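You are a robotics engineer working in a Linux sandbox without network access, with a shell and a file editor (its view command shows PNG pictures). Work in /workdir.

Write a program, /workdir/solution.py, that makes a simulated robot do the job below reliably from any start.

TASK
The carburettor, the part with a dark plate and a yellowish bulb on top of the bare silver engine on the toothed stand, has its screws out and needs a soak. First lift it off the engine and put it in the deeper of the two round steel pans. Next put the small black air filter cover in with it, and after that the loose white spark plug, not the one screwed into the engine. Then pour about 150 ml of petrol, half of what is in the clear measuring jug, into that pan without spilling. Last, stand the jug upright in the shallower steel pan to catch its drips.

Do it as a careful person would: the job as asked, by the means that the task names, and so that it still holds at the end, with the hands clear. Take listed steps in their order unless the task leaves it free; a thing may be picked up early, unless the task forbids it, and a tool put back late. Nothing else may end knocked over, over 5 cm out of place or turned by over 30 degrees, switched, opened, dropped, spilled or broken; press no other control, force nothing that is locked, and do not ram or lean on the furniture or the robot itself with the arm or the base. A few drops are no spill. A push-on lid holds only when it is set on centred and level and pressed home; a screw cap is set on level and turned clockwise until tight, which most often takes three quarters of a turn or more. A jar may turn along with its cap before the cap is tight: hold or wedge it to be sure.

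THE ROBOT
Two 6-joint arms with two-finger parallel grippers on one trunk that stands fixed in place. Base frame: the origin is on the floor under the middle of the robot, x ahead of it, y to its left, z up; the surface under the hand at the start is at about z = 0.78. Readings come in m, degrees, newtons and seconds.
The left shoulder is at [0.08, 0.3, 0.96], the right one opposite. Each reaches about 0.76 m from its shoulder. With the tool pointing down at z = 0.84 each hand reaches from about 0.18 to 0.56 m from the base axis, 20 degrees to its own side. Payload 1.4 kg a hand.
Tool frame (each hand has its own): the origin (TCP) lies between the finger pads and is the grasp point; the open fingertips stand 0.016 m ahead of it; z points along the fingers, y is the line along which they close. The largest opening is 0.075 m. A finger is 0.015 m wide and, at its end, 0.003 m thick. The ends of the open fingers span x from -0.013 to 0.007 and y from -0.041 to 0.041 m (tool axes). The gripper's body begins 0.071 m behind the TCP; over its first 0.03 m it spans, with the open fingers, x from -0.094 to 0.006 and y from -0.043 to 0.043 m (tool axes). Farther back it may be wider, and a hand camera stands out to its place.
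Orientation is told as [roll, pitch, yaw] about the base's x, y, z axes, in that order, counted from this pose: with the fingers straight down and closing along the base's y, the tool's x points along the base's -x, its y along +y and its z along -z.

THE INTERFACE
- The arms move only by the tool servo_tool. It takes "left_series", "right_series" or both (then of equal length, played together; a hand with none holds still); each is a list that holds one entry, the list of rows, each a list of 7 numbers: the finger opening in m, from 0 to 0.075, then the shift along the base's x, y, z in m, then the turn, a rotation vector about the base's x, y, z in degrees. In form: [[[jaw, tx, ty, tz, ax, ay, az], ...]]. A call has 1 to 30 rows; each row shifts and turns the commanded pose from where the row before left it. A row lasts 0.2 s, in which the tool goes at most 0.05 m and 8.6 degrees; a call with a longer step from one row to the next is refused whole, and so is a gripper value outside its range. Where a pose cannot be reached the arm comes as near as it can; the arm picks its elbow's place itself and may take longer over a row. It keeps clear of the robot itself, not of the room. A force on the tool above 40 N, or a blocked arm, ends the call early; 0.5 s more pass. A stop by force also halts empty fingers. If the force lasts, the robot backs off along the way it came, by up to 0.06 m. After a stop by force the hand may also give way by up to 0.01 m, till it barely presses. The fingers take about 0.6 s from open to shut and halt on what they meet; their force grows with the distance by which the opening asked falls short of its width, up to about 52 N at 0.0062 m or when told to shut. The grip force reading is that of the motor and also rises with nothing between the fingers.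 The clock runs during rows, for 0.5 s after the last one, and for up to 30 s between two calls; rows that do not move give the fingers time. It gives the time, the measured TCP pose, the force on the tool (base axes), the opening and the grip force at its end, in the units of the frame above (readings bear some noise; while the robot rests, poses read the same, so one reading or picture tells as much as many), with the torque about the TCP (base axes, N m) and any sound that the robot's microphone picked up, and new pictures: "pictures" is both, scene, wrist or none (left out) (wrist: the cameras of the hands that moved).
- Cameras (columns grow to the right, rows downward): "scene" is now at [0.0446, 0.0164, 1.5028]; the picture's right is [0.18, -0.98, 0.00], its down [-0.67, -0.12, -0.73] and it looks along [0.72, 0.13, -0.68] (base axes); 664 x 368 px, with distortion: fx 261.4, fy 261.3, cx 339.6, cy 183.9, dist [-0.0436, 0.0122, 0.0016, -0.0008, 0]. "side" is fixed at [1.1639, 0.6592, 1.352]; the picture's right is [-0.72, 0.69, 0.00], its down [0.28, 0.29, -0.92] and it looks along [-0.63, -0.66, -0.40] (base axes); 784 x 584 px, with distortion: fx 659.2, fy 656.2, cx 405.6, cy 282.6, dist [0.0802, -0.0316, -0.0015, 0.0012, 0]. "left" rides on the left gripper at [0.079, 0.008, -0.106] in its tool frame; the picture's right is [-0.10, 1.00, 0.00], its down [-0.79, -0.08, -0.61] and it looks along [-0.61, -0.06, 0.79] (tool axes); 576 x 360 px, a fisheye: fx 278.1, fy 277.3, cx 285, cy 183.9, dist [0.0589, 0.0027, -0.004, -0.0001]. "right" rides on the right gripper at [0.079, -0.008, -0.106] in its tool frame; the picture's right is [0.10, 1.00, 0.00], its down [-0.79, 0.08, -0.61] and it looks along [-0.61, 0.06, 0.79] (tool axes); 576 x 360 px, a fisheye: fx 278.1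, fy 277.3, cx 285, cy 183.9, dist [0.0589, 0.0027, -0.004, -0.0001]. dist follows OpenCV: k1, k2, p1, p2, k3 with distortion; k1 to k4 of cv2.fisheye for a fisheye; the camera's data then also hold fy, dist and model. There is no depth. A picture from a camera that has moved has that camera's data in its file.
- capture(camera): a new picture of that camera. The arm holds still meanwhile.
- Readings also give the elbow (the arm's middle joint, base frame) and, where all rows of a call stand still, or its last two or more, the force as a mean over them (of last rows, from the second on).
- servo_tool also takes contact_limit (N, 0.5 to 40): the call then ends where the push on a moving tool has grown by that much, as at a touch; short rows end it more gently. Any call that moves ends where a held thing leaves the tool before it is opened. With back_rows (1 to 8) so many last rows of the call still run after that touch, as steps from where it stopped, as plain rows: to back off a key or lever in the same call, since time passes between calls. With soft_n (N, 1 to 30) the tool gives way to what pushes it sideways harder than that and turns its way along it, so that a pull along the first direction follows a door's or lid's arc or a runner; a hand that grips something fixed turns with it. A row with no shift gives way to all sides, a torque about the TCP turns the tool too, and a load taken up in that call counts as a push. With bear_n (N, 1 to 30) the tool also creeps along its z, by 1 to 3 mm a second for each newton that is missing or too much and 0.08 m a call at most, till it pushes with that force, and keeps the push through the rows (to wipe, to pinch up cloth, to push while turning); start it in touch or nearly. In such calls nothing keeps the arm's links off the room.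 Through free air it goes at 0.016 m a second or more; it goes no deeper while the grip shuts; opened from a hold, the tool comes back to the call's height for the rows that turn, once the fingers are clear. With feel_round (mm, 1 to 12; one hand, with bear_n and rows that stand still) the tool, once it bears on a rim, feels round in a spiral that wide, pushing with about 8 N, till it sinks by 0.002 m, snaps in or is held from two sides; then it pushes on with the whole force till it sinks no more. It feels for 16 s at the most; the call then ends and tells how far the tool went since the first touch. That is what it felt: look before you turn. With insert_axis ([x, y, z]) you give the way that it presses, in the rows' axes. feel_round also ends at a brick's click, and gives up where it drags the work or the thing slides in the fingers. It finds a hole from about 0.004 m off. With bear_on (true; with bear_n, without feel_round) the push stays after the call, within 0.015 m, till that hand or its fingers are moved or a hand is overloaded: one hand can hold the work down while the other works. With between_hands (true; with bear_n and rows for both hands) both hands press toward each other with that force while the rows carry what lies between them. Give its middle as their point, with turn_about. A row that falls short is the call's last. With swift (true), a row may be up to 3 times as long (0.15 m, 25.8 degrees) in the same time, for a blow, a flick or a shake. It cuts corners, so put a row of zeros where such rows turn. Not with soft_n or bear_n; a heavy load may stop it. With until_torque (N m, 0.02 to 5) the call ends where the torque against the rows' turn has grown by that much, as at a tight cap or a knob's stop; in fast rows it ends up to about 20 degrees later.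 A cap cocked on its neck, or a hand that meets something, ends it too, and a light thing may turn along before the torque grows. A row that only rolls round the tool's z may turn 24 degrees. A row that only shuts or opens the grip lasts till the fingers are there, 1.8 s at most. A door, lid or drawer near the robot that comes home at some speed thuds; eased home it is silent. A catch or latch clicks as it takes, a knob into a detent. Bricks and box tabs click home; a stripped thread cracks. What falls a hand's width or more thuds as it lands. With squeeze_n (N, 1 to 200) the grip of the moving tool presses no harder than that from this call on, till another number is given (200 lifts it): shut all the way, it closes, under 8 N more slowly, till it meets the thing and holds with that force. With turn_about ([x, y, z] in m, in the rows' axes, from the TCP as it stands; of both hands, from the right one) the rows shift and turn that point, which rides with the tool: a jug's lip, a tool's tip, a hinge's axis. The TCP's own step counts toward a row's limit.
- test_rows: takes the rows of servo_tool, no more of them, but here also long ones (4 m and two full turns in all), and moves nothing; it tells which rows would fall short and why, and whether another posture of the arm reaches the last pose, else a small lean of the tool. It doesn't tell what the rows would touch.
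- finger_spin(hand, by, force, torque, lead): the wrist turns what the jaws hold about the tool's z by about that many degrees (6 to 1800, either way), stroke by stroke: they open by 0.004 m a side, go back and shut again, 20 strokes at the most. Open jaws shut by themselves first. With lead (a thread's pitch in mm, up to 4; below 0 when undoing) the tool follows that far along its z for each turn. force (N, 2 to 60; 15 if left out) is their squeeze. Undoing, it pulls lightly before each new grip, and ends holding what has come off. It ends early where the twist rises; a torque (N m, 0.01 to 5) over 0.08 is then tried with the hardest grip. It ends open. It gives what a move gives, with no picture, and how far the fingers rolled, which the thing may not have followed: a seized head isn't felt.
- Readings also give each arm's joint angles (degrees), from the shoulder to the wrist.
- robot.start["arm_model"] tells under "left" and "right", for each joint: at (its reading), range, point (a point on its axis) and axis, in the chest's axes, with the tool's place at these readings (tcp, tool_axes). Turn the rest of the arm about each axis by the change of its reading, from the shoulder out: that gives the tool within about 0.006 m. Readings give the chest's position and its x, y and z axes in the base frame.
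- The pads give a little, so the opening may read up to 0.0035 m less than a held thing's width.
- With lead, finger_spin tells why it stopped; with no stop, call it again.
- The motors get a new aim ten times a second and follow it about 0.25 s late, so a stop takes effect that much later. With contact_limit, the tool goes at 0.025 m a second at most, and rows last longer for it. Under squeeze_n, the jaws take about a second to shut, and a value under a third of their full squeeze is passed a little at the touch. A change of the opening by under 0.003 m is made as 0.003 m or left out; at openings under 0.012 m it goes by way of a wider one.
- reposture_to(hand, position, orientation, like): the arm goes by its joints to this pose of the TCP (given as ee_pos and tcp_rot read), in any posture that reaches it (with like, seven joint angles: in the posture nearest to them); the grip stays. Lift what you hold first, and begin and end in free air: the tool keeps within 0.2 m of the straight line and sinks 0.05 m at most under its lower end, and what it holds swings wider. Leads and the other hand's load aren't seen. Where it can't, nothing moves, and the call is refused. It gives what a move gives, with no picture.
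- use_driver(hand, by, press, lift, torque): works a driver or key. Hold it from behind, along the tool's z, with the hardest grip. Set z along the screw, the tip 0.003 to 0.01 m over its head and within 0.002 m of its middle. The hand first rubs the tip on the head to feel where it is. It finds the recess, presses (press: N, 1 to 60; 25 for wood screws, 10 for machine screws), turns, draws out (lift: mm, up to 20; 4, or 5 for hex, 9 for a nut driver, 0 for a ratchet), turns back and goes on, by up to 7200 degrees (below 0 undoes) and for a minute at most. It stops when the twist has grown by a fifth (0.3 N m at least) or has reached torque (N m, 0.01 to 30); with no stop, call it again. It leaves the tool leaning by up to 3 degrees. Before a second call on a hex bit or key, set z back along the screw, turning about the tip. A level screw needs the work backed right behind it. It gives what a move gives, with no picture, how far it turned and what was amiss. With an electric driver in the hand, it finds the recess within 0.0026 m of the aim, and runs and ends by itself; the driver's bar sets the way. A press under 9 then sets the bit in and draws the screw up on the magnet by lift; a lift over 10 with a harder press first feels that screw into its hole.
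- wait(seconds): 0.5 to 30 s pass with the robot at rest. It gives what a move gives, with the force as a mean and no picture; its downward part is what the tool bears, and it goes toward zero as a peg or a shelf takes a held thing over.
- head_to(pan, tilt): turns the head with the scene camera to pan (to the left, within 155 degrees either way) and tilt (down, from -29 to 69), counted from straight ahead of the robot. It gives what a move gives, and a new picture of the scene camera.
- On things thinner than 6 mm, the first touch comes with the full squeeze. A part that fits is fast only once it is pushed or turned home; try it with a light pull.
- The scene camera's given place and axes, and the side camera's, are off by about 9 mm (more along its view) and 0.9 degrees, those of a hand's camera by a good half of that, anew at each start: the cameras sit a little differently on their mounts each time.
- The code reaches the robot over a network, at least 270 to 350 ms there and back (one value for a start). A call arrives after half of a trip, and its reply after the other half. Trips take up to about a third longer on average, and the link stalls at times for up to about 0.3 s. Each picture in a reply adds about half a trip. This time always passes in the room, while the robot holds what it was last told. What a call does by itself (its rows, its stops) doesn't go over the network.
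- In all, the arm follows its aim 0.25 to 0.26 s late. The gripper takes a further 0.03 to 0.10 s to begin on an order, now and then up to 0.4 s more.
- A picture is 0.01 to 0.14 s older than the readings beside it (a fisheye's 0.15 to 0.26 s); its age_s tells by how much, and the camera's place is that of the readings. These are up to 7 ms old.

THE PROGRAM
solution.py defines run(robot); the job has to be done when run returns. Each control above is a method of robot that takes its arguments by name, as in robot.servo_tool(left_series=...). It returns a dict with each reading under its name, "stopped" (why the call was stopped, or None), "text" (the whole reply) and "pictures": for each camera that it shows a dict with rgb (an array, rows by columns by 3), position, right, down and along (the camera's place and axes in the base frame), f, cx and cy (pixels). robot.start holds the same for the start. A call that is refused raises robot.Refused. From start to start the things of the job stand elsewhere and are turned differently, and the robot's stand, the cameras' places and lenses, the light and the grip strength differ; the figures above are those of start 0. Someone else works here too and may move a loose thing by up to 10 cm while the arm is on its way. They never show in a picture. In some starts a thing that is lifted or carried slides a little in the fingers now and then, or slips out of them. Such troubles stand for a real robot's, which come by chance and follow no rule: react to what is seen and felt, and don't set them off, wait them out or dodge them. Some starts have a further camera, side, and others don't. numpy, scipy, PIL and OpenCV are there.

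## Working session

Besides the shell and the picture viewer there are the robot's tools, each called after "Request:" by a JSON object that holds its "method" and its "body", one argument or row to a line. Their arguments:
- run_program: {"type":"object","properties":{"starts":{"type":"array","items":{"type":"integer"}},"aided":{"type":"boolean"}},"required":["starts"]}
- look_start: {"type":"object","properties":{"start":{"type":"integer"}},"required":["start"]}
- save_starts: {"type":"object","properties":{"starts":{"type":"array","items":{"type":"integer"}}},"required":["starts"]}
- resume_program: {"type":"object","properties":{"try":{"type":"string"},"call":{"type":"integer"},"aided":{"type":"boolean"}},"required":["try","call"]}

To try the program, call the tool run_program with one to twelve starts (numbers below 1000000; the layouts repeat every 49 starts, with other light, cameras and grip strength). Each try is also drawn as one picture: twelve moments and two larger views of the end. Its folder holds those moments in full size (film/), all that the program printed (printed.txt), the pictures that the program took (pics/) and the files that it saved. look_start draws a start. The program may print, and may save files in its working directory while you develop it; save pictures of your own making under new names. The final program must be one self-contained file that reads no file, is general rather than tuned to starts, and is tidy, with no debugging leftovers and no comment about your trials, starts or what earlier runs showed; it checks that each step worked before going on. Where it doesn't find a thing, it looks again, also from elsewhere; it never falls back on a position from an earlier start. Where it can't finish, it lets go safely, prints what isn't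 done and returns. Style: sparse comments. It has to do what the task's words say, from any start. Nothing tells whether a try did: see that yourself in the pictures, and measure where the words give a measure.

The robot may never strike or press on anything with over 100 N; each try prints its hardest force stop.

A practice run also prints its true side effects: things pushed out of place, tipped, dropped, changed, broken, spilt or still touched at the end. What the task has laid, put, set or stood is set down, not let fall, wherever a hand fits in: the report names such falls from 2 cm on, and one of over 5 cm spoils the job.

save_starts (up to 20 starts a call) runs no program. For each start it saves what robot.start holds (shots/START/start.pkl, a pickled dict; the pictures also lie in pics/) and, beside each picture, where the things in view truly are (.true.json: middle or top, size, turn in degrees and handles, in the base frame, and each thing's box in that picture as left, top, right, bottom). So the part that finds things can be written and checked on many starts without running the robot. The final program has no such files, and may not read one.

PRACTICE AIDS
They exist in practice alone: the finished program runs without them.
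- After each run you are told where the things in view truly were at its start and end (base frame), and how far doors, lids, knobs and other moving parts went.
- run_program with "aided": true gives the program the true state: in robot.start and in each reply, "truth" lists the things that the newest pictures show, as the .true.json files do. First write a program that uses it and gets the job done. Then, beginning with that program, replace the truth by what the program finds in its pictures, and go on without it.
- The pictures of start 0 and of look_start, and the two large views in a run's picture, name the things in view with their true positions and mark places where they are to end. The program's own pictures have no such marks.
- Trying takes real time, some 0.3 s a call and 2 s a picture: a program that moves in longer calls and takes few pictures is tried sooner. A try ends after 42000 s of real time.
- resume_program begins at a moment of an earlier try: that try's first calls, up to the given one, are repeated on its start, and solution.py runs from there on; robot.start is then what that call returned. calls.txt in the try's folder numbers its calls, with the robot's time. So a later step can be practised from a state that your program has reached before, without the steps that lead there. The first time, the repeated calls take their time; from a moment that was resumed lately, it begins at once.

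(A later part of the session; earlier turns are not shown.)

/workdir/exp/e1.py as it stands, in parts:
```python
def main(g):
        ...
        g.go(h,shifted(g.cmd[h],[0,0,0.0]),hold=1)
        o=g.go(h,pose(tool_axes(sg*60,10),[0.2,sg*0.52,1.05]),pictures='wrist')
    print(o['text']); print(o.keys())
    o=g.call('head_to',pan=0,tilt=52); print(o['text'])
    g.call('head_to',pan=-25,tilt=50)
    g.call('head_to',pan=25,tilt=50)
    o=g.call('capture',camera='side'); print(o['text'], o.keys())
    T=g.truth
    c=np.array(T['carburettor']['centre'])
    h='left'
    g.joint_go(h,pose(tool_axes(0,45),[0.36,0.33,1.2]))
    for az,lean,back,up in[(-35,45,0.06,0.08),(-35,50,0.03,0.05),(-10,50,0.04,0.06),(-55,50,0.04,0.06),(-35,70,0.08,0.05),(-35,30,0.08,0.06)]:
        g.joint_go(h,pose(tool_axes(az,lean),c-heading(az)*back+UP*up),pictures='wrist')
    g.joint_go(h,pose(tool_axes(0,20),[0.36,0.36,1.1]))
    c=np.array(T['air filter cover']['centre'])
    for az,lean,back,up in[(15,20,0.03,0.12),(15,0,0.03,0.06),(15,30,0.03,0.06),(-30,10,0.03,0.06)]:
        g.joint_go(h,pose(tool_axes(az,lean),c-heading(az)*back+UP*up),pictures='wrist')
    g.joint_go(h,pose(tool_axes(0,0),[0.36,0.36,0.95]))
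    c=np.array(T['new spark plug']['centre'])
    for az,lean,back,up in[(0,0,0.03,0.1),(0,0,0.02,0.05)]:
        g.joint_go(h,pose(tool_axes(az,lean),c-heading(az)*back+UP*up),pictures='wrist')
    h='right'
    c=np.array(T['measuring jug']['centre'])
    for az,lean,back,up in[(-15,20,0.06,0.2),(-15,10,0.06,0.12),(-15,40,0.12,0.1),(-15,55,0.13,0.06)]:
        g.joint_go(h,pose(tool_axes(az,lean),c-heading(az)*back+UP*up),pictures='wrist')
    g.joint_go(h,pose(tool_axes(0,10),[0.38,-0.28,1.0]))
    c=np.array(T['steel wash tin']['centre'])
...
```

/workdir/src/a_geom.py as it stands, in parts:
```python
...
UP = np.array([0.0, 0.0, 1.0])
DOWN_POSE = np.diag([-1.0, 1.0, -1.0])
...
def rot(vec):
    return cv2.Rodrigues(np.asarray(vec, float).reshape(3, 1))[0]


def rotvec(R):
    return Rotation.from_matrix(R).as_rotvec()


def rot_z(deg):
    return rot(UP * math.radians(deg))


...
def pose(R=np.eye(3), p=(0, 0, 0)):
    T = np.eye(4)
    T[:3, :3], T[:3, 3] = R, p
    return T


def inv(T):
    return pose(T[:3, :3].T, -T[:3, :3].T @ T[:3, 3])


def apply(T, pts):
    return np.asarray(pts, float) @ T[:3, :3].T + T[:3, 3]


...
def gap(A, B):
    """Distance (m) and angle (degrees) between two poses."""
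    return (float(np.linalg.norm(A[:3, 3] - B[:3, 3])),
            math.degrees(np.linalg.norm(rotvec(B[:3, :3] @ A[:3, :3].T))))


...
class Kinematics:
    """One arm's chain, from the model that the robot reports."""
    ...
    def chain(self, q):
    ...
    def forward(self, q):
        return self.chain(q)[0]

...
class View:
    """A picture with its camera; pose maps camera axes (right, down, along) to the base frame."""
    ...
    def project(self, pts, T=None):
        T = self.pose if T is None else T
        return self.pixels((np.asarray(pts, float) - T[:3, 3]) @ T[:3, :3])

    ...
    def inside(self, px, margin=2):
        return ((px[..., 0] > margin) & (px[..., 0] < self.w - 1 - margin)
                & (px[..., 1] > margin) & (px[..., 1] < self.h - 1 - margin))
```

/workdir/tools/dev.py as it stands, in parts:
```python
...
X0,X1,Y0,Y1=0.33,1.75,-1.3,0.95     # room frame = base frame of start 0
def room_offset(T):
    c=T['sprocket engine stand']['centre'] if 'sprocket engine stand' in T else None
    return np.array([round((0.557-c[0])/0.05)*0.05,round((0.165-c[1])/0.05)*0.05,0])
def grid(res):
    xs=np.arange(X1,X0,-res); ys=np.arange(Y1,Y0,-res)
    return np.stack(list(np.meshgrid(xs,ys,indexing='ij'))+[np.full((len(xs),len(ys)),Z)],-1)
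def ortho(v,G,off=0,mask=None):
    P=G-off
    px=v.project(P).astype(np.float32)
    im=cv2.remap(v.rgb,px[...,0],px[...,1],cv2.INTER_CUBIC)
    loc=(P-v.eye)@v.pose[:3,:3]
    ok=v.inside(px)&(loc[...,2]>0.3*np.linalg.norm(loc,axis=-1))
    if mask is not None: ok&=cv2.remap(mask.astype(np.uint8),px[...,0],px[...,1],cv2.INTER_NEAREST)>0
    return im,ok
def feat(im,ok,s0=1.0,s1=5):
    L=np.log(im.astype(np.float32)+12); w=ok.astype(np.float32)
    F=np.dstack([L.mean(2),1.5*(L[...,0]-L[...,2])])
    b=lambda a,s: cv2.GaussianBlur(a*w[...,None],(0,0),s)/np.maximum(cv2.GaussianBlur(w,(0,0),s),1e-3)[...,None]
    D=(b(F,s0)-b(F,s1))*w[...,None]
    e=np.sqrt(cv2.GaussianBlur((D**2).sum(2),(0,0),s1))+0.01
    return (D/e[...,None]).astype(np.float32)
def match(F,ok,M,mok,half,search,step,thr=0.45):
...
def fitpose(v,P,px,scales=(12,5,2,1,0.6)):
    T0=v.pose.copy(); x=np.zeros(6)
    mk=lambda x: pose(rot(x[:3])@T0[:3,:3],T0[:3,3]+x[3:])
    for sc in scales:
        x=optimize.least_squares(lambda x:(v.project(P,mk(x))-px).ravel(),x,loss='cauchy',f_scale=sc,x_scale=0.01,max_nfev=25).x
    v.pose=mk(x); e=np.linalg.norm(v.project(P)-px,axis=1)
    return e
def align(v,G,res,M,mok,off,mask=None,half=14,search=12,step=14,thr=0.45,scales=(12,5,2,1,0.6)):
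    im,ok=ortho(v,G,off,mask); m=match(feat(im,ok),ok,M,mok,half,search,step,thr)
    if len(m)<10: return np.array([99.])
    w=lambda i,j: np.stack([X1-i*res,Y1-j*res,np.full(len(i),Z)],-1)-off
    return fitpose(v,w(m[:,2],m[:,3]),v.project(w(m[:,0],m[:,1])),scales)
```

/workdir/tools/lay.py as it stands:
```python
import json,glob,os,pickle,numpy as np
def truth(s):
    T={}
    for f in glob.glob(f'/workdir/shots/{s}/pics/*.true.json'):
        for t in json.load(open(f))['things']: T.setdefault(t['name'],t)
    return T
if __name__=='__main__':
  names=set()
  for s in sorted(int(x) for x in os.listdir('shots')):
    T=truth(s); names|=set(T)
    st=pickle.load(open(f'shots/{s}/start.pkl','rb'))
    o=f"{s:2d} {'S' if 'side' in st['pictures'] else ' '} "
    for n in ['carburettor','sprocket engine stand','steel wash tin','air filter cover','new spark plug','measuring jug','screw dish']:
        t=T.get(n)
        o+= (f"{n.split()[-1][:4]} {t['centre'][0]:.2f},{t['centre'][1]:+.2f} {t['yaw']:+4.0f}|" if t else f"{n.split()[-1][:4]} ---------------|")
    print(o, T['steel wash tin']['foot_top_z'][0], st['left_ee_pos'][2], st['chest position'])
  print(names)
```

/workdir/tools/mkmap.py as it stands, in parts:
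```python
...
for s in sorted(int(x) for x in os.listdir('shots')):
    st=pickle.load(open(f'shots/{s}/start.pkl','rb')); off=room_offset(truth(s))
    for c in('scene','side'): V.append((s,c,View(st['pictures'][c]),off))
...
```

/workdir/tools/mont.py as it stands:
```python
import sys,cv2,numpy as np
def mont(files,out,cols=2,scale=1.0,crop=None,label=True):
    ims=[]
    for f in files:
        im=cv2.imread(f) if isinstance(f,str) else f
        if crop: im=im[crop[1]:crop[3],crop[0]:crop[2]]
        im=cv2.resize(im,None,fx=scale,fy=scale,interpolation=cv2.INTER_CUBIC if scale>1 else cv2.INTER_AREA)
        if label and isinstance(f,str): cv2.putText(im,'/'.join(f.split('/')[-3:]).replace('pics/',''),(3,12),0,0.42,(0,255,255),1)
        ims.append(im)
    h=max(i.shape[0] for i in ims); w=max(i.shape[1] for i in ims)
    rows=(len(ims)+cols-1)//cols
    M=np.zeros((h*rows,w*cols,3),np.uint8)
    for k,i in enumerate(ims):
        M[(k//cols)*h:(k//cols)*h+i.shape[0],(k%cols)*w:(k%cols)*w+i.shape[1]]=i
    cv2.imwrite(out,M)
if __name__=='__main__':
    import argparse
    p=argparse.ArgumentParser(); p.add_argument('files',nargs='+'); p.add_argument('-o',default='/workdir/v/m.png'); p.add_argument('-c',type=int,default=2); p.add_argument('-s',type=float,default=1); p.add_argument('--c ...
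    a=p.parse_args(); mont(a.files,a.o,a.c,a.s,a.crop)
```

```bash
cd /workdir; cat > tools/wristcal.py <<'E'
from dev import *
import warnings; warnings.simplefilter('ignore')
M,mok,poses=pickle.load(open('map.pkl','rb'))
res=0.002; G=grid(res)
def load(run):
    log=pickle.load(open(f'runs/{run}/log.pkl','rb')); s=int(run.split('start')[1]); off=room_offset(truth(s))
    out=[]
    for i,(n,k,o) in enumerate(log):
        for c,p in (o.get('pictures') or {}).items(): out.append((i,c,View(p),o))
    return log,off,out
def gmask(views):
    m=np.percentile(np.array([v.rgb.mean(2) for v in views]),60,axis=0)<62
    m[:120]=0; m[330:]=1; m[270:,130:470]=1
    return cv2.dilate(m.astype(np.uint8),np.ones((9,9)))==0
if __name__=='__main__':
  for run in sys.argv[1:]:
    log,off,V=load(run)
    F=feat(M,mok)
    sc=[v for i,c,v,o in V if c=='scene' and i>0]
    acc=np.zeros(G.shape);w=np.zeros(G.shape[:2])
    for v in sc:
        for sr in(14,5): e=align(v,G,res,F,mok,off,half=20,search=sr,step=22)
        print('scene',(e<1).sum(),np.median(e),(v.pose-v.told)[:3,3]@v.told[:3,:3]*1e3,np.degrees(rotvec(v.told[:3,:3].T@v.pose[:3,:3])))
        im,ok=ortho(v,G,off); acc+=im*ok[...,None]; w+=ok
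    M2=(acc/np.maximum(w,1)[...,None]).astype(np.uint8); ok2=w>0
    F2=feat(M2,ok2,1.2,6)
    out=[]
    for h in('left','right'):
        ws=[x for x in V if x[1]==h]; mask=gmask([x[2] for x in ws])
        for i,c,v,o in ws:
            for sr,st,scs in((22,14,(20,8,3,1.5)),(8,12,(4,2,1)),(4,9,(1.5,0.8))):
                im,ok=ortho(v,G,off,mask); ok&=np.linalg.norm(G-off-v.eye,axis=-1)<0.75
                m=match(feat(im,ok,1.2,6),ok,F2,ok2,14,sr,st,0.45)
                if len(m)<10: e=np.array([99]); break
                ww=lambda i,j: np.stack([X1-i*res,Y1-j*res,np.full(len(i),Z)],-1)-off
                e=fitpose(v,ww(m[:,2],m[:,3]),v.project(ww(m[:,0],m[:,1])),scs)
            print(h,i,len(e),(e<1.2).sum(),round(np.median(e),2),((v.pose-v.told)[:3,3]*1e3).round(1),np.degrees(rotvec(v.pose[:3,:3]@v.told[:3,:3].T)).round(1),np.degrees(rotvec(v.told[:3,:3].T@v.pose[:3,:3])).round(1),np.round(o[h+'_joint angles'])[[0,1,3,4,5,6]],flush=True)
            out.append((h,i,v.pose,v.told,(e<1.2).sum(),np.median(e)))
    pickle.dump(out,open(f'runs/{run}/wrist.pkl','wb'))
E
python3 tools/wristcal.py 004_start27 > v/o27.txt & python3 tools/wristcal.py 004_start0; wait
```

```text
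scene 996 0.1660200042009862 [ 1.1199 -1.9992  6.2826] [-0.6804 -0.7735  0.2401]
scene 952 0.2610437203222077 [ 0.7905 -3.0633  6.5932] [-0.7575 -0.7594  0.257 ]
scene 478 0.1593171274443283 [ 1.2185 -1.1927  6.6504] [-0.6168 -0.7498  0.2219]
scene 519 0.16651107201048726 [ 1.2883 -1.8512  5.8357] [-0.6691 -0.789   0.2282]
left 0 497 428 0.47 [-7.6  2.1  1. ] [-0.8 -3.2 -0.4] [-3.3 -0.6  0.1] [ 0. 26. 93. 62. 90. -0.]
left 10 781 638 0.35 [-12.1   9.8   2.5] [ 1.3 -2.6 -0.4] [-2.6  0.5  1.3] [-44.  24.  72.  64.  77. -40.]
left 11 649 579 0.41 [-10.1   5.7   4.3] [-0.1 -3.2 -0.1] [-2.4  2.   0.8] [-18.   5.  95.  64.  98. -55.]
left 12 801 716 0.37 [-9.4  6.3  4.1] [ 0.5 -3.  -0.6] [-2.6  1.1  1.3] [-26.  21.  64.  81.  92. -45.]
left 13 556 525 0.24 [-10.    5.4   1.2] [ 1.4 -3.1 -0.7] [-3.  -1.4 -0.8] [-48.  19.  80.  73.  94.  10.]
left 14 484 424 0.33 [-10.4   7.7   0.6] [ 0.8 -3.2 -0.3] [-3.3 -0.1  0.3] [-35.  26.  74.  78.  89. -17.]
left 15 623 570 0.36 [-9.7  5.3  2.6] [ 1.3 -2.9 -0.8] [-3.1 -1.  -0.1] [-38.   6. 100.  53.  88.   2.]
left 16 729 660 0.31 [-9.7  2.9  2.7] [-0.4 -3.1 -0.7] [-3.2  0.5 -0.3] [-10.  18.  81.  61. 106. -19.]
left 17 632 596 0.25 [-8.7  1.9  5. ] [ 1.2 -3.1 -0.7] [-2.3 -2.2 -1.1] [-32.   7. 111.  37.  88.  37.]
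left 18 409 399 0.38 [-4.5  1.9  6.6] [ 1.6 -2.8 -0.4] [-0.7 -2.6 -1.9] [-43.  42.  57.  73.  94.  69.]
left 19 595 558 0.21 [-9.6  5.6  2.6] [ 1.9 -3.  -0.5] [-2.8 -2.1 -0.9] [-48.  18.  73.  81.  87.  27.]
left 21 471 409 0.33 [-8.9  8.1  8.3] [ 0.5 -2.6 -0.4] [-1.2  1.4  2. ] [-18.   9.  83.  56.  79. -68.]
left 22 721 707 0.21 [-7.4  0.5  8.8] [ 1.1 -3.2 -0.6] [-0.2 -3.1 -1.6] [-27.  45.  44.  77.  87.  83.]
left 23 351 312 0.36 [-8.8  9.1  1.1] [ 0.8 -3.  -0.7] [-3.1  0.   0.9] [-41.  15.  94.  71.  91. -30.]
left 24 812 702 0.49 [-9.8  7.5  3. ] [ 0.4 -2.9 -0.3] [-2.6  0.5  1.4] [-20.  46.  49.  56.  73. -35.]
left 25 463 410 0.28 [-8.2  4.4  1.3] [ 1.2 -3.3 -0.5] [-2.6 -2.2 -1. ] [-40.  38.  65.  78.  91.  27.]
left 26 494 394 0.57 [-7.9  7.7  1.7] [ 0.4 -3.1 -0. ] [-2.3  1.7  1.4] [-26.  37.  65.  85.  91. -56.]
left 27 660 625 0.43 [-7.8  2.3  7.3] [ 1.4 -2.8 -0.5] [-1.1 -2.5 -1.5] [-40.  36.  74.  49.  87.  59.]
left 28 122 114 0.37 [-5.6  6.   6.9] [ 2.4 -2.9 -0.6] [ 0.8 -3.4 -1.6] [-52.  35.  76.  77.  88.  97.]
left 29 153 149 0.26 [-7.6  4.8 11.1] [ 1.8 -2.9 -0.4] [ 1.4 -2.2 -2.1] [-47.  20.  96.  48.  98. 103.]
left 30 580 457 0.79 [-10.6   5.3   4.4] [ 0.2 -2.9 -0.2] [-2.2  1.9  0.5] [-25.  36.  76.  45. 102. -56.]
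left 31 642 607 0.3 [-7.6  2.5  2.7] [ 0.7 -3.2 -0.7] [-2.9 -1.2 -1.2] [-30.  18.  85.  60. 101.  16.]
left 32 740 711 0.3 [-9.1  4.2  3.6] [ 1.2 -2.9 -0.6] [-2.7 -1.8 -0.3] [-34.  28.  68.  61.  80.  21.]
left 33 602 532 0.32 [-10.8   6.3   1. ] [ 1.4 -2.8 -0.5] [-3.  -1.1 -0.2] [-48.  49.  38.  82.  85.   1.]
left 34 628 609 0.15 [-8.7  2.3  6. ] [ 1.  -3.2 -0.5] [-2.4 -1.9 -1.6] [-27.  -0.  88.  66.  94.  38.]
right 0 396 307 0.47 [-1.7 -1.4 -0.9] [ 2.5 -3.2  2.7] [-3.5  3.4 -0.9] [ 0. 27. 93. 61. 90. -0.]
right 36 821 675 0.42 [-3.2 -1.7  1.1] [ 1.5 -3.1  3.3] [-3.9  2.3 -1.4] [  0.  15.  82.  64.  91. -19.]
right 37 193 44 2.0 [37.4 16.5 11.4] [-2.9  1.3 -0.5] [-1.8 -1.5 -2.2] [-37.  11.  80.  63.  90.  27.]
right 39 550 484 0.27 [-8.6  2.5  6.5] [ 0.6 -2.3  3.3] [-1.2 -0.5 -3.9] [ 15.  -1. 102.  48.  91. -96.]
right 41 681 599 0.26 [-14.2  -2.1  13.7] [-0.6 -2.9  3.6] [ 2.   4.2 -0.4] [ -6.  27.  73.  48.  95. 100.]
right 43 169 98 0.91 [-0.9 11.6  0.9] [ 0.6 -4.1  1.7] [-3.3  2.1 -2.1] [13.  0. 82. 74. 70.  6.]
right 44 218 86 1.57 [12.9  6.8 37.1] [-0.6  2.   2.5] [ 1.5  2.6 -1.3] [ -4.  24.  69.  58.  93. -16.]
right 45 732 650 0.32 [-4.9 -7.2  4.3] [-0.8 -4.   3.4] [-3.4  3.8 -1.5] [-25.  32.  52.  68.  75.  -1.]
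right 46 717 607 0.33 [-6.8 -6.3 13.4] [ 1.  -3.1  2.9] [1.9 3.9 0.2] [-7. 32. 62. 74. 95. 95.]
right 47 107 29 1.93 [40.3 20.2  4.7] [-4.3  1.  -3.1] [-5.3 -1.3 -0.2] [-34.  -4.  99.  60.  74.  64.]
right 49 617 497 0.35 [-3.9 -2.7  1.9] [ 0.6 -2.9  3.4] [-3.8  1.  -2.1] [-13.   6.  95.  53.  94. -43.]
right 50 803 697 0.39 [-7.7 -7.1  9.3] [ 0.7 -3.6  3.1] [ 0.1  4.8 -0.2] [ 8. 40. 48. 66. 84. 72.]
right 51 719 630 0.28 [-9.4 -5.2 10.7] [-0.3 -3.3  3.5] [0.2 4.8 0.1] [-12.  32.  49.  70.  90.  67.]
right 52 738 638 0.39 [-7.2 -8.7  3. ] [-0.7 -3.7  3.5] [-2.9  4.2 -0.2] [-39.  33.  54.  73.  89.  12.]
right 53 661 521 0.42 [-3.9 -6.   8.1] [ 1.5 -3.5  2.9] [-0.3  4.8 -0.3] [12. 28. 71. 62. 78. 63.]
right 54 621 536 0.43 [-6.2 -7.7  1.6] [ 0.  -3.2  3.6] [-3.3  3.5  0.1] [-40.  31.  55.  74. 102.  -2.]
right 55 670 585 0.31 [-5.6 -6.   2.6] [-0.6 -3.7  3.2] [-3.8  1.1 -2.9] [-28.  13.  70.  72.  78. -48.]
right 56 911 777 0.41 [-4.7 -5.3  0.9] [ 0.1 -3.4  3.3] [-4.1  2.  -1.5] [-26.  18.  77.  63.  92. -27.]
right 57 502 436 0.32 [-5.9  2.2  4. ] [ 1.5 -2.4  3.2] [-2.6 -0.2 -3.4] [ 10.   8.  80.  72.  91. -73.]
right 58 892 718 0.38 [-3.1  1.6 -0.1] [ 2.2 -1.6  3.1] [-3.4  2.2 -1. ] [ 21.  32.  56.  76. 102. -15.]
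right 59 718 570 0.47 [-3.9 -2.1  4.1] [ 2.3 -3.4  3.1] [-1.6  4.9 -0.4] [13. 19. 72. 79. 82. 42.]
right 60 193 102 1.06 [ 1.1 -0.9  8.9] [ 1.4 -0.8  3.1] [-2.3  2.5 -0.6] [ 15.  -2. 101.  52.  96. -21.]
right 61 157 39 2.26 [53.7 -3.8 34.8] [ 0.4  3.5 -1.8] [ 1.3 -3.6 -0.6] [-30.  18.  77.  56.  74.  36.]
right 62 831 684 0.43 [-2.7 -3.4  2.3] [ 1.5 -3.7  3.1] [-3.6  3.4 -1.2] [ 0. 17. 68. 78. 82. -1.]
right 63 540 479 0.39 [-6.  -6.3  3.8] [ 0.4 -4.5  3.1] [-1.6  5.2  0.2] [-32.  22.  74.  83.  90.  38.]
```

```bash
cd /workdir; cat > tools/fitmodel.py <<'E'
from dev import *
def data(run,h):
    log=pickle.load(open(f'runs/{run}/log.pkl','rb')); W=pickle.load(open(f'runs/{run}/wrist.pkl','rb'))
    st=log[0][2]; k=Kinematics(st['arm_model'][h],pose(np.array(st['chest axes']).T,st['chest position']))
    D=[]
    for hh,i,T,Tt,n,med in W:
        if hh!=h or n<300 or med>0.6: continue
        o=log[i][2]; Tool=pose(Rotation.from_euler('xyz',o[h+'_tcp_rot'],degrees=True).as_matrix()@DOWN_POSE,o[h+'_ee_pos'])
        q=np.radians(o[h+'_joint angles'])[k.JOINTS]
        qp=np.radians(next(l[2][h+'_joint angles'] for l in log[max(i-1,0)::-1] if h+'_joint angles' in l[2]))[k.JOINTS]
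        D.append((q,Tool,Tt,T,np.sign(q-qp)))
    return k,D
def tw(x): return pose(rot(x[:3]),x[3:6])
def torques(k,q):
    T,P,A=k.chain(q)
    ms=[(P[1]+P[2])/2,(P[2]+P[3])/2,P[3],P[4],apply(T,[-0.04,0,-0.08])]; m=[1.2,1.0,0.4,0.4,0.7]; first=[1,2,3,4,5]
    return np.array([sum(mm*9.81*np.cross(c-P[j],-UP)@A[j] for c,mm,f in zip(ms,m,first) if f>=j) for j in range(6)])
if __name__=='__main__':
 for run in sys.argv[1:]:
  for h in('left','right'):
    k,D=data(run,h)
    e=np.array([gap(k.forward(q),Tool) for q,Tool,_,_,_ in D]); print(run,h,len(D),'fk vs read',e.max(0))
    for name,use in [('off',[0]),('off+mount',[0,1]),('off+mount+grav',[0,1,2]),('off+mount+base',[0,1,3]),('off+mount+base+grav',[0,1,2,3]),('+backlash',[0,1,2,3,4]),('mount+base',[1,3])]:
        def model(x,d):
            q,Tool,Tt,T,sg=d
            X=np.zeros((5,6)); X[use]=x.reshape(-1,6)
            q2=q+X[0]+X[2]*torques(k,q)*0.2+X[4]*sg
            b=pose(p=k.points[1])
            return b@tw(X[3])@inv(b)@k.forward(q2)@inv(k.forward(q))@Tt@tw(X[1])
        def res(x):
            r=[]
            for d in D:
                E=model(x,d); r.append(np.r_[(E-d[3])[:3,3]*1e3,np.degrees(rotvec(E[:3,:3]@d[3][:3,:3].T))*5])
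            return np.r_[np.ravel(r),x*20]
        s=optimize.least_squares(res,np.zeros(6*len(use)),x_scale=0.01)
        r=s.fun[:6*len(D)].reshape(-1,6); X=s.x.reshape(-1,6)
        o=''
        for u,x in zip(use,X):
            o+=' '+['off','mount','grav','base','bl'][u]+str((np.degrees(x) if u in(0,2,4) else np.r_[np.degrees(x[:3]),x[3:]*1e3]).round(1))
        print(f'  {name:20s} rms mm {np.sqrt((r[:,:3]**2).sum(1).mean()):.2f} deg {np.sqrt((r[:,3:]**2).sum(1).mean())/5:.2f}',o)
E
python3 tools/fitmodel.py 004_start0 004_start27; head -4 v/o27.txt
```

```text
004_start0 left 22 fk vs read [0.0007 0.1584]
  off                  rms mm 5.46 deg 0.46  off[-1.3 -2.8  2.4 -2.5 -1.3 -1.5]
  off+mount            rms mm 4.27 deg 0.39  off[-1.2 -1.7  2.6 -3.7 -1.  -0.9] mount[-0.2 -0.6  0.2  1.3  2.4 -9.2]
  off+mount+grav       rms mm 3.76 deg 0.36  off[-1.2 -3.1  4.6 -3.9 -1.  -0.9] mount[-0.1 -0.6  0.2  1.2  1.2 -7.4] grav[ 0.   0.7 -2.1  5.4  0.5  0.6]
  off+mount+base       rms mm 1.00 deg 0.27  off[ 0.1  0.9 -0.7 -2.7 -0.4 -0. ] mount[-0.2 -0.4  0.   0.   1.5 -8.2] base[ -0.1  -0.6  -0.1 -12.9   2.6  -0.3]
  off+mount+base+grav  rms mm 0.96 deg 0.24  off[ 0.   0.7 -0.4 -2.9 -0.4 -0.1] mount[-0.1 -0.4 -0.  -0.   0.9 -7.5] grav[-0.   0.1 -0.2  1.9  4.2  0.3] base[ -0.   -0.7  -0.1 -12.6   2.6   0.5]
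  +backlash            rms mm 0.91 deg 0.17  off[ 0.   0.8 -0.7 -2.8 -0.5 -0. ] mount[-0.2 -0.4 -0.   0.1  1.  -6.7] grav[0.  0.1 0.1 1.5 3.  0. ] base[  0.1  -0.7  -0.  -13.1   2.4   1.1] bl[-0.1 -0.  -0.  -0.  -0.1 -0. ]
  mount+base           rms mm 3.72 deg 0.58  mount[-0.7 -0.4 -0.   1.   0.4 -4.1] base[  0.7  -2.4  -0.2  -2.7   7.7 -11.4]
004_start0 right 19 fk vs read [0.0007 0.142 ]
  off                  rms mm 5.70 deg 0.57  off[-0.6 -2.7  2.4 -2.7 -2.5 -3. ]
  off+mount            rms mm 4.40 deg 0.39  off[-0.7 -2.4  3.6 -4.  -2.3 -1.8] mount[-0.3  1.2 -0.9  0.5  5.8 -4.7]
  off+mount+grav       rms mm 4.06 deg 0.38  off[-0.7 -3.9  4.7 -4.1 -2.3 -1.8] mount[-0.3  1.4 -0.9  0.3  4.9 -3.3] grav[-0.   0.8 -1.2  2.9  3.8  0.4]
  off+mount+base       rms mm 1.33 deg 0.26  off[-0.3  0.7  0.1 -2.8 -2.4 -1.6] mount[-0.2  1.3 -1.1  2.1  5.7 -3.8] base[ -0.2  -0.9  -0.3 -10.1  -0.5  -1.3]
  off+mount+base+grav  rms mm 1.27 deg 0.24  off[-0.3  0.2  0.5 -3.  -2.5 -1.6] mount[-0.2  1.3 -1.1  2.   5.2 -3.3] grav[-0.   0.2 -0.2  1.7  3.   0.5] base[-0.2 -0.9 -0.3 -9.8 -0.6 -0.7]
  +backlash            rms mm 0.92 deg 0.14  off[-0.3  0.6  0.2 -2.8 -2.4 -1.6] mount[-0.3  1.3 -1.1  2.1  5.  -2. ] grav[-0.   0.1 -0.3  1.3  1.3  0.1] base[ -0.1  -0.9  -0.3 -11.3  -0.1  -0. ] bl[-0.2 -0.  -0.  -0.  -0.1 -0. ]
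  mount+base           rms mm 4.13 deg 1.06  mount[-0.6  2.3 -1.8 -2.   2.4  3.4] base[ 1.2 -2.8  0.4 -1.2 -1.2 -8.3]
004_start27 left 17 fk vs read [0.0008 0.1547]
  off                  rms mm 3.96 deg 0.42  off[ 1.1  2.9 -3.1  3.   1.4  4.1]
  off+mount            rms mm 3.30 deg 0.33  off[ 0.8  2.8 -3.1  2.9  1.4  1.8] mount[ 0.4  1.1 -1.5 -7.2 -0.5  0.2]
  off+mount+grav       rms mm 2.95 deg 0.36  off[ 0.8  3.6 -4.2  3.   1.4  1.9] mount[ 0.4  1.1 -1.5 -7.1 -0.6 -0. ] grav[ 0.  -0.4  0.9 -0.3  1.7 -0. ]
  off+mount+base       rms mm 1.27 deg 0.26  off[ 0.4  0.6 -0.7  3.   2.1  1.7] mount[ 0.3  1.  -1.6 -5.8  0.3  0.2] base[-0.5 -0.4 -0.4 10.5  2.8 -4.2]
  off+mount+base+grav  rms mm 1.27 deg 0.23  off[ 0.4  0.5 -1.   2.8  2.1  1.7] mount[ 0.3  1.  -1.6 -5.8 -0.3  1. ] grav[-0.   0.1  0.3  2.   3.1  0.3] base[-0.4 -0.5 -0.4 10.9  2.5 -3.6]
  +backlash            rms mm 1.06 deg 0.18  off[ 0.3  0.6 -0.9  2.8  1.9  1.7] mount[ 0.2  1.  -1.5 -5.7 -0.4  1.6] grav[-0.   0.2  0.2  1.9  2.5 -0.1] base[-0.2 -0.6 -0.3 10.3  2.6 -3. ] bl[-0.1 -0.1 -0.  -0.  -0.1 -0.1]
  mount+base           rms mm 3.13 deg 0.70  mount[  0.8   2.4  -2.8 -10.8  -1.1  -0.2] base[-0.2  2.5 -0.5  0.3  2.2 10.6]
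004_start27 right 24 fk vs read [0.0008 0.1555]
  off                  rms mm 5.83 deg 0.41  off[-0.9  2.2 -3.9  4.7 -2.5 -1.4]
  off+mount            rms mm 5.32 deg 0.37  off[-1.   2.8 -3.1  3.3 -2.8 -0.5] mount[-0.   0.4 -1.  -0.8  2.8 -7.7]
  off+mount+grav       rms mm 5.10 deg 0.39  off[-1.   3.6 -4.6  3.3 -2.8 -0.4] mount[ 0.   0.5 -1.1 -1.   2.7 -7.9] grav[-0.  -0.4  1.3  0.2  4.5  0.1]
  off+mount+base       rms mm 1.24 deg 0.25  off[-0.4  0.5  0.   3.4 -2.6 -0.7] mount[-0.1  0.2 -0.7 -1.6  3.2 -8.2] base[-0.1 -0.8 -0.4 14.7 -2.9 -4.8]
  off+mount+base+grav  rms mm 1.19 deg 0.21  off[-0.4  0.   0.3  3.1 -2.6 -0.6] mount[-0.1  0.2 -0.7 -1.7  2.7 -7.6] grav[-0.   0.2 -0.1  2.2  4.1  0.6] base[-0.1 -0.8 -0.4 15.  -3.  -4.2]
  +backlash            rms mm 0.83 deg 0.13  off[-0.4  0.3  0.2  3.2 -2.6 -0.7] mount[-0.1  0.2 -0.7 -1.7  2.6 -6.8] grav[ 0.   0.2 -0.2  1.9  1.7  0. ] base[-0.  -0.8 -0.4 14.1 -2.7 -3.7] bl[-0.2 -0.  -0.  -0.  -0.1 -0. ]
  mount+base           rms mm 5.42 deg 1.46  mount[  0.5   0.9  -0.3  -1.6   5.9 -12.8] base[ 2.   2.2  0.2  1.5 -0.1  6.4]
scene 1139 0.19812461696623895 [  4.2417  -2.9141 -13.5273] [ 0.2049  0.4238 -0.4476]
scene 1038 0.2670167202082377 [  5.0546  -3.8153 -12.7562] [ 0.1571  0.4031 -0.4218]
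scene 711 0.3564405558188952 [  4.0677  -3.5469 -14.1283] [ 0.1758  0.3911 -0.4753]
scene 570 0.23313732741816034 [  4.7632  -3.2667 -14.1024] [ 0.1822  0.3926 -0.459 ]
```

```bash
cd /workdir
cat > tools/tops.py <<'E'
from dev import *
M,mok,poses=pickle.load(open('map.pkl','rb'))
def top(name,z,cams,half=0.06,res=0.0003):
    u=np.arange(-half,half,res); ims=[]
    for (s,c),T in poses.items():
        if c not in cams: continue
        st=pickle.load(open(f'shots/{s}/start.pkl','rb')); v=View(st['pictures'][c]); v.pose=T
        t={t['name']:t for t in json.load(open(f'shots/{s}/pics/000_{c}.true.json'))['things']}.get(name)
        if not t: continue
        X,Y=np.meshgrid(u,-u); P=np.stack([X,Y,0*X],-1)@rot_z(t['yaw']).T+[t['centre'][0],t['centre'][1],z]
        px=v.project(P).astype(np.float32)
        if v.inside(px).all(): ims.append(cv2.remap(v.rgb,px[...,0],px[...,1],cv2.INTER_CUBIC))
    im=np.median(ims,0); im=(255*(im/255)**0.7).astype(np.uint8)[...,::-1].copy()
    for k in np.arange(-half,half+1e-6,0.01):
        p=int(round((k+half)/res)); L=12 if abs(k)>1e-6 else 30
        for a,b in(((p,0),(p,L)),((0,p),(L,p)),((p,399),(p,399-L)),((399,p),(399-L,p))): cv2.line(im,a,b,(0,255,255),1)
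    cv2.putText(im,f'{name} z={z} n={len(ims)}',(40,45),0,0.45,(0,255,0),1)
    return im
mont([top('carburettor',1.067,['side']),top('carburettor',1.065,['scene']),top('air filter cover',0.783,['side']),top('air filter cover',0.795,['side']),top('air filter cover',0.805,['side']),top('new spark plug',0.789,['side','scene'])],'v/a.png',3)
E
python3 tools/tops.py
```

```text
(no output)
```

View /workdir/v/a.png

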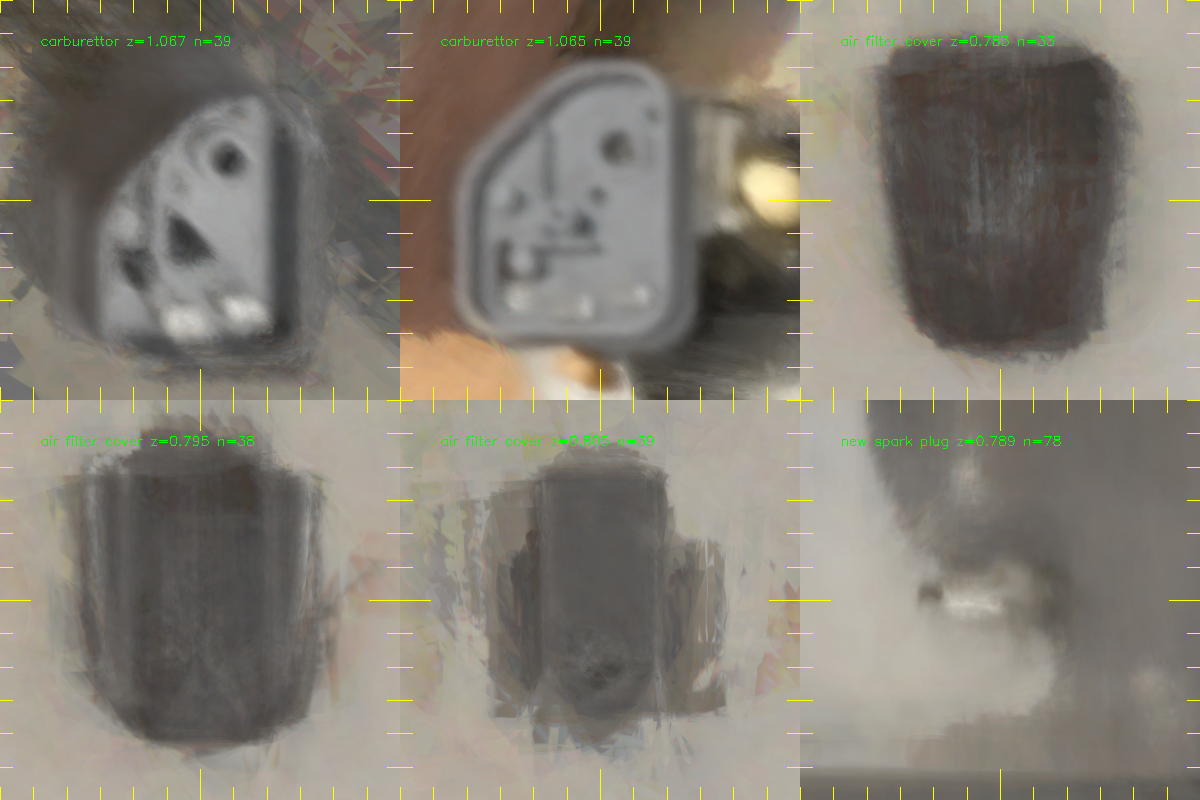

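```bash
cd /workdir; cat > tools/tips.py <<'E'
from dev import *
def tips(grey,v,mount):
    out=[]
    for s in(-1,1):
        g=v.project(np.array([0.002,s*0.039,0.016]),mount)
        x0,y0=int(g[0])-32,int(g[1])-30
        win=cv2.resize(grey[y0:y0+72,x0:x0+64],None,fx=4,fy=4,interpolation=cv2.INTER_CUBIC)
        out.append(cv2.cvtColor(np.clip(win*1.6,0,255).astype(np.uint8),cv2.COLOR_GRAY2BGR))
        for p in([0.007,s*0.0375,0.016],[-0.004,s*0.0375,0.016],[0.007,s*0.0405,0.016],[0.007,s*0.0375,0.0],[0.007,s*0.0375,-0.01]):
            u=(v.project(np.array(p),mount)-[x0,y0]+0.5)*4; cv2.circle(out[-1],(int(u[0]),int(u[1])),2,(0,0,255),-1)
    return out
ims=[]
for run in['004_start0','004_start27']:
    log=pickle.load(open(f'runs/{run}/log.pkl','rb'))
    for h in('left','right'):
        O=[o for n,k,o in log if h in (o.get('pictures') or {})]
        V=[View(o['pictures'][h]) for o in O]
        Ms=[inv(pose(Rotation.from_euler('xyz',o[h+'_tcp_rot'],degrees=True).as_matrix()@DOWN_POSE,o[h+'_ee_pos']))@v.told for o,v in zip(O,V)]
        print(h,np.mean([m[:3,3] for m in Ms],0),np.std([m[:3,3] for m in Ms],0),np.degrees(np.mean([rotvec(m[:3,:3]) for m in Ms],0)))
        ims+=tips(np.median([v.rgb.mean(2) for v in V[:8]],0).astype(np.float32),V[0],Ms[0])
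mont(ims,'v/a.png',4)
E
python3 tools/tips.py
```

```text
left [ 0.0794  0.0077 -0.1062] [0.0002 0.0002 0.0001] [-28.4232 -31.3551  91.7529]
right [ 0.0806 -0.0077 -0.1054] [0.0001 0.0002 0.0002] [-30.5655 -27.7207  81.0802]
left [ 0.0794  0.0077 -0.1062] [0.0002 0.0002 0.0002] [-28.4864 -31.3611  91.7656]
right [ 0.0807 -0.0077 -0.1054] [0.0001 0.0001 0.0001] [-30.5908 -27.6832  81.1113]
```

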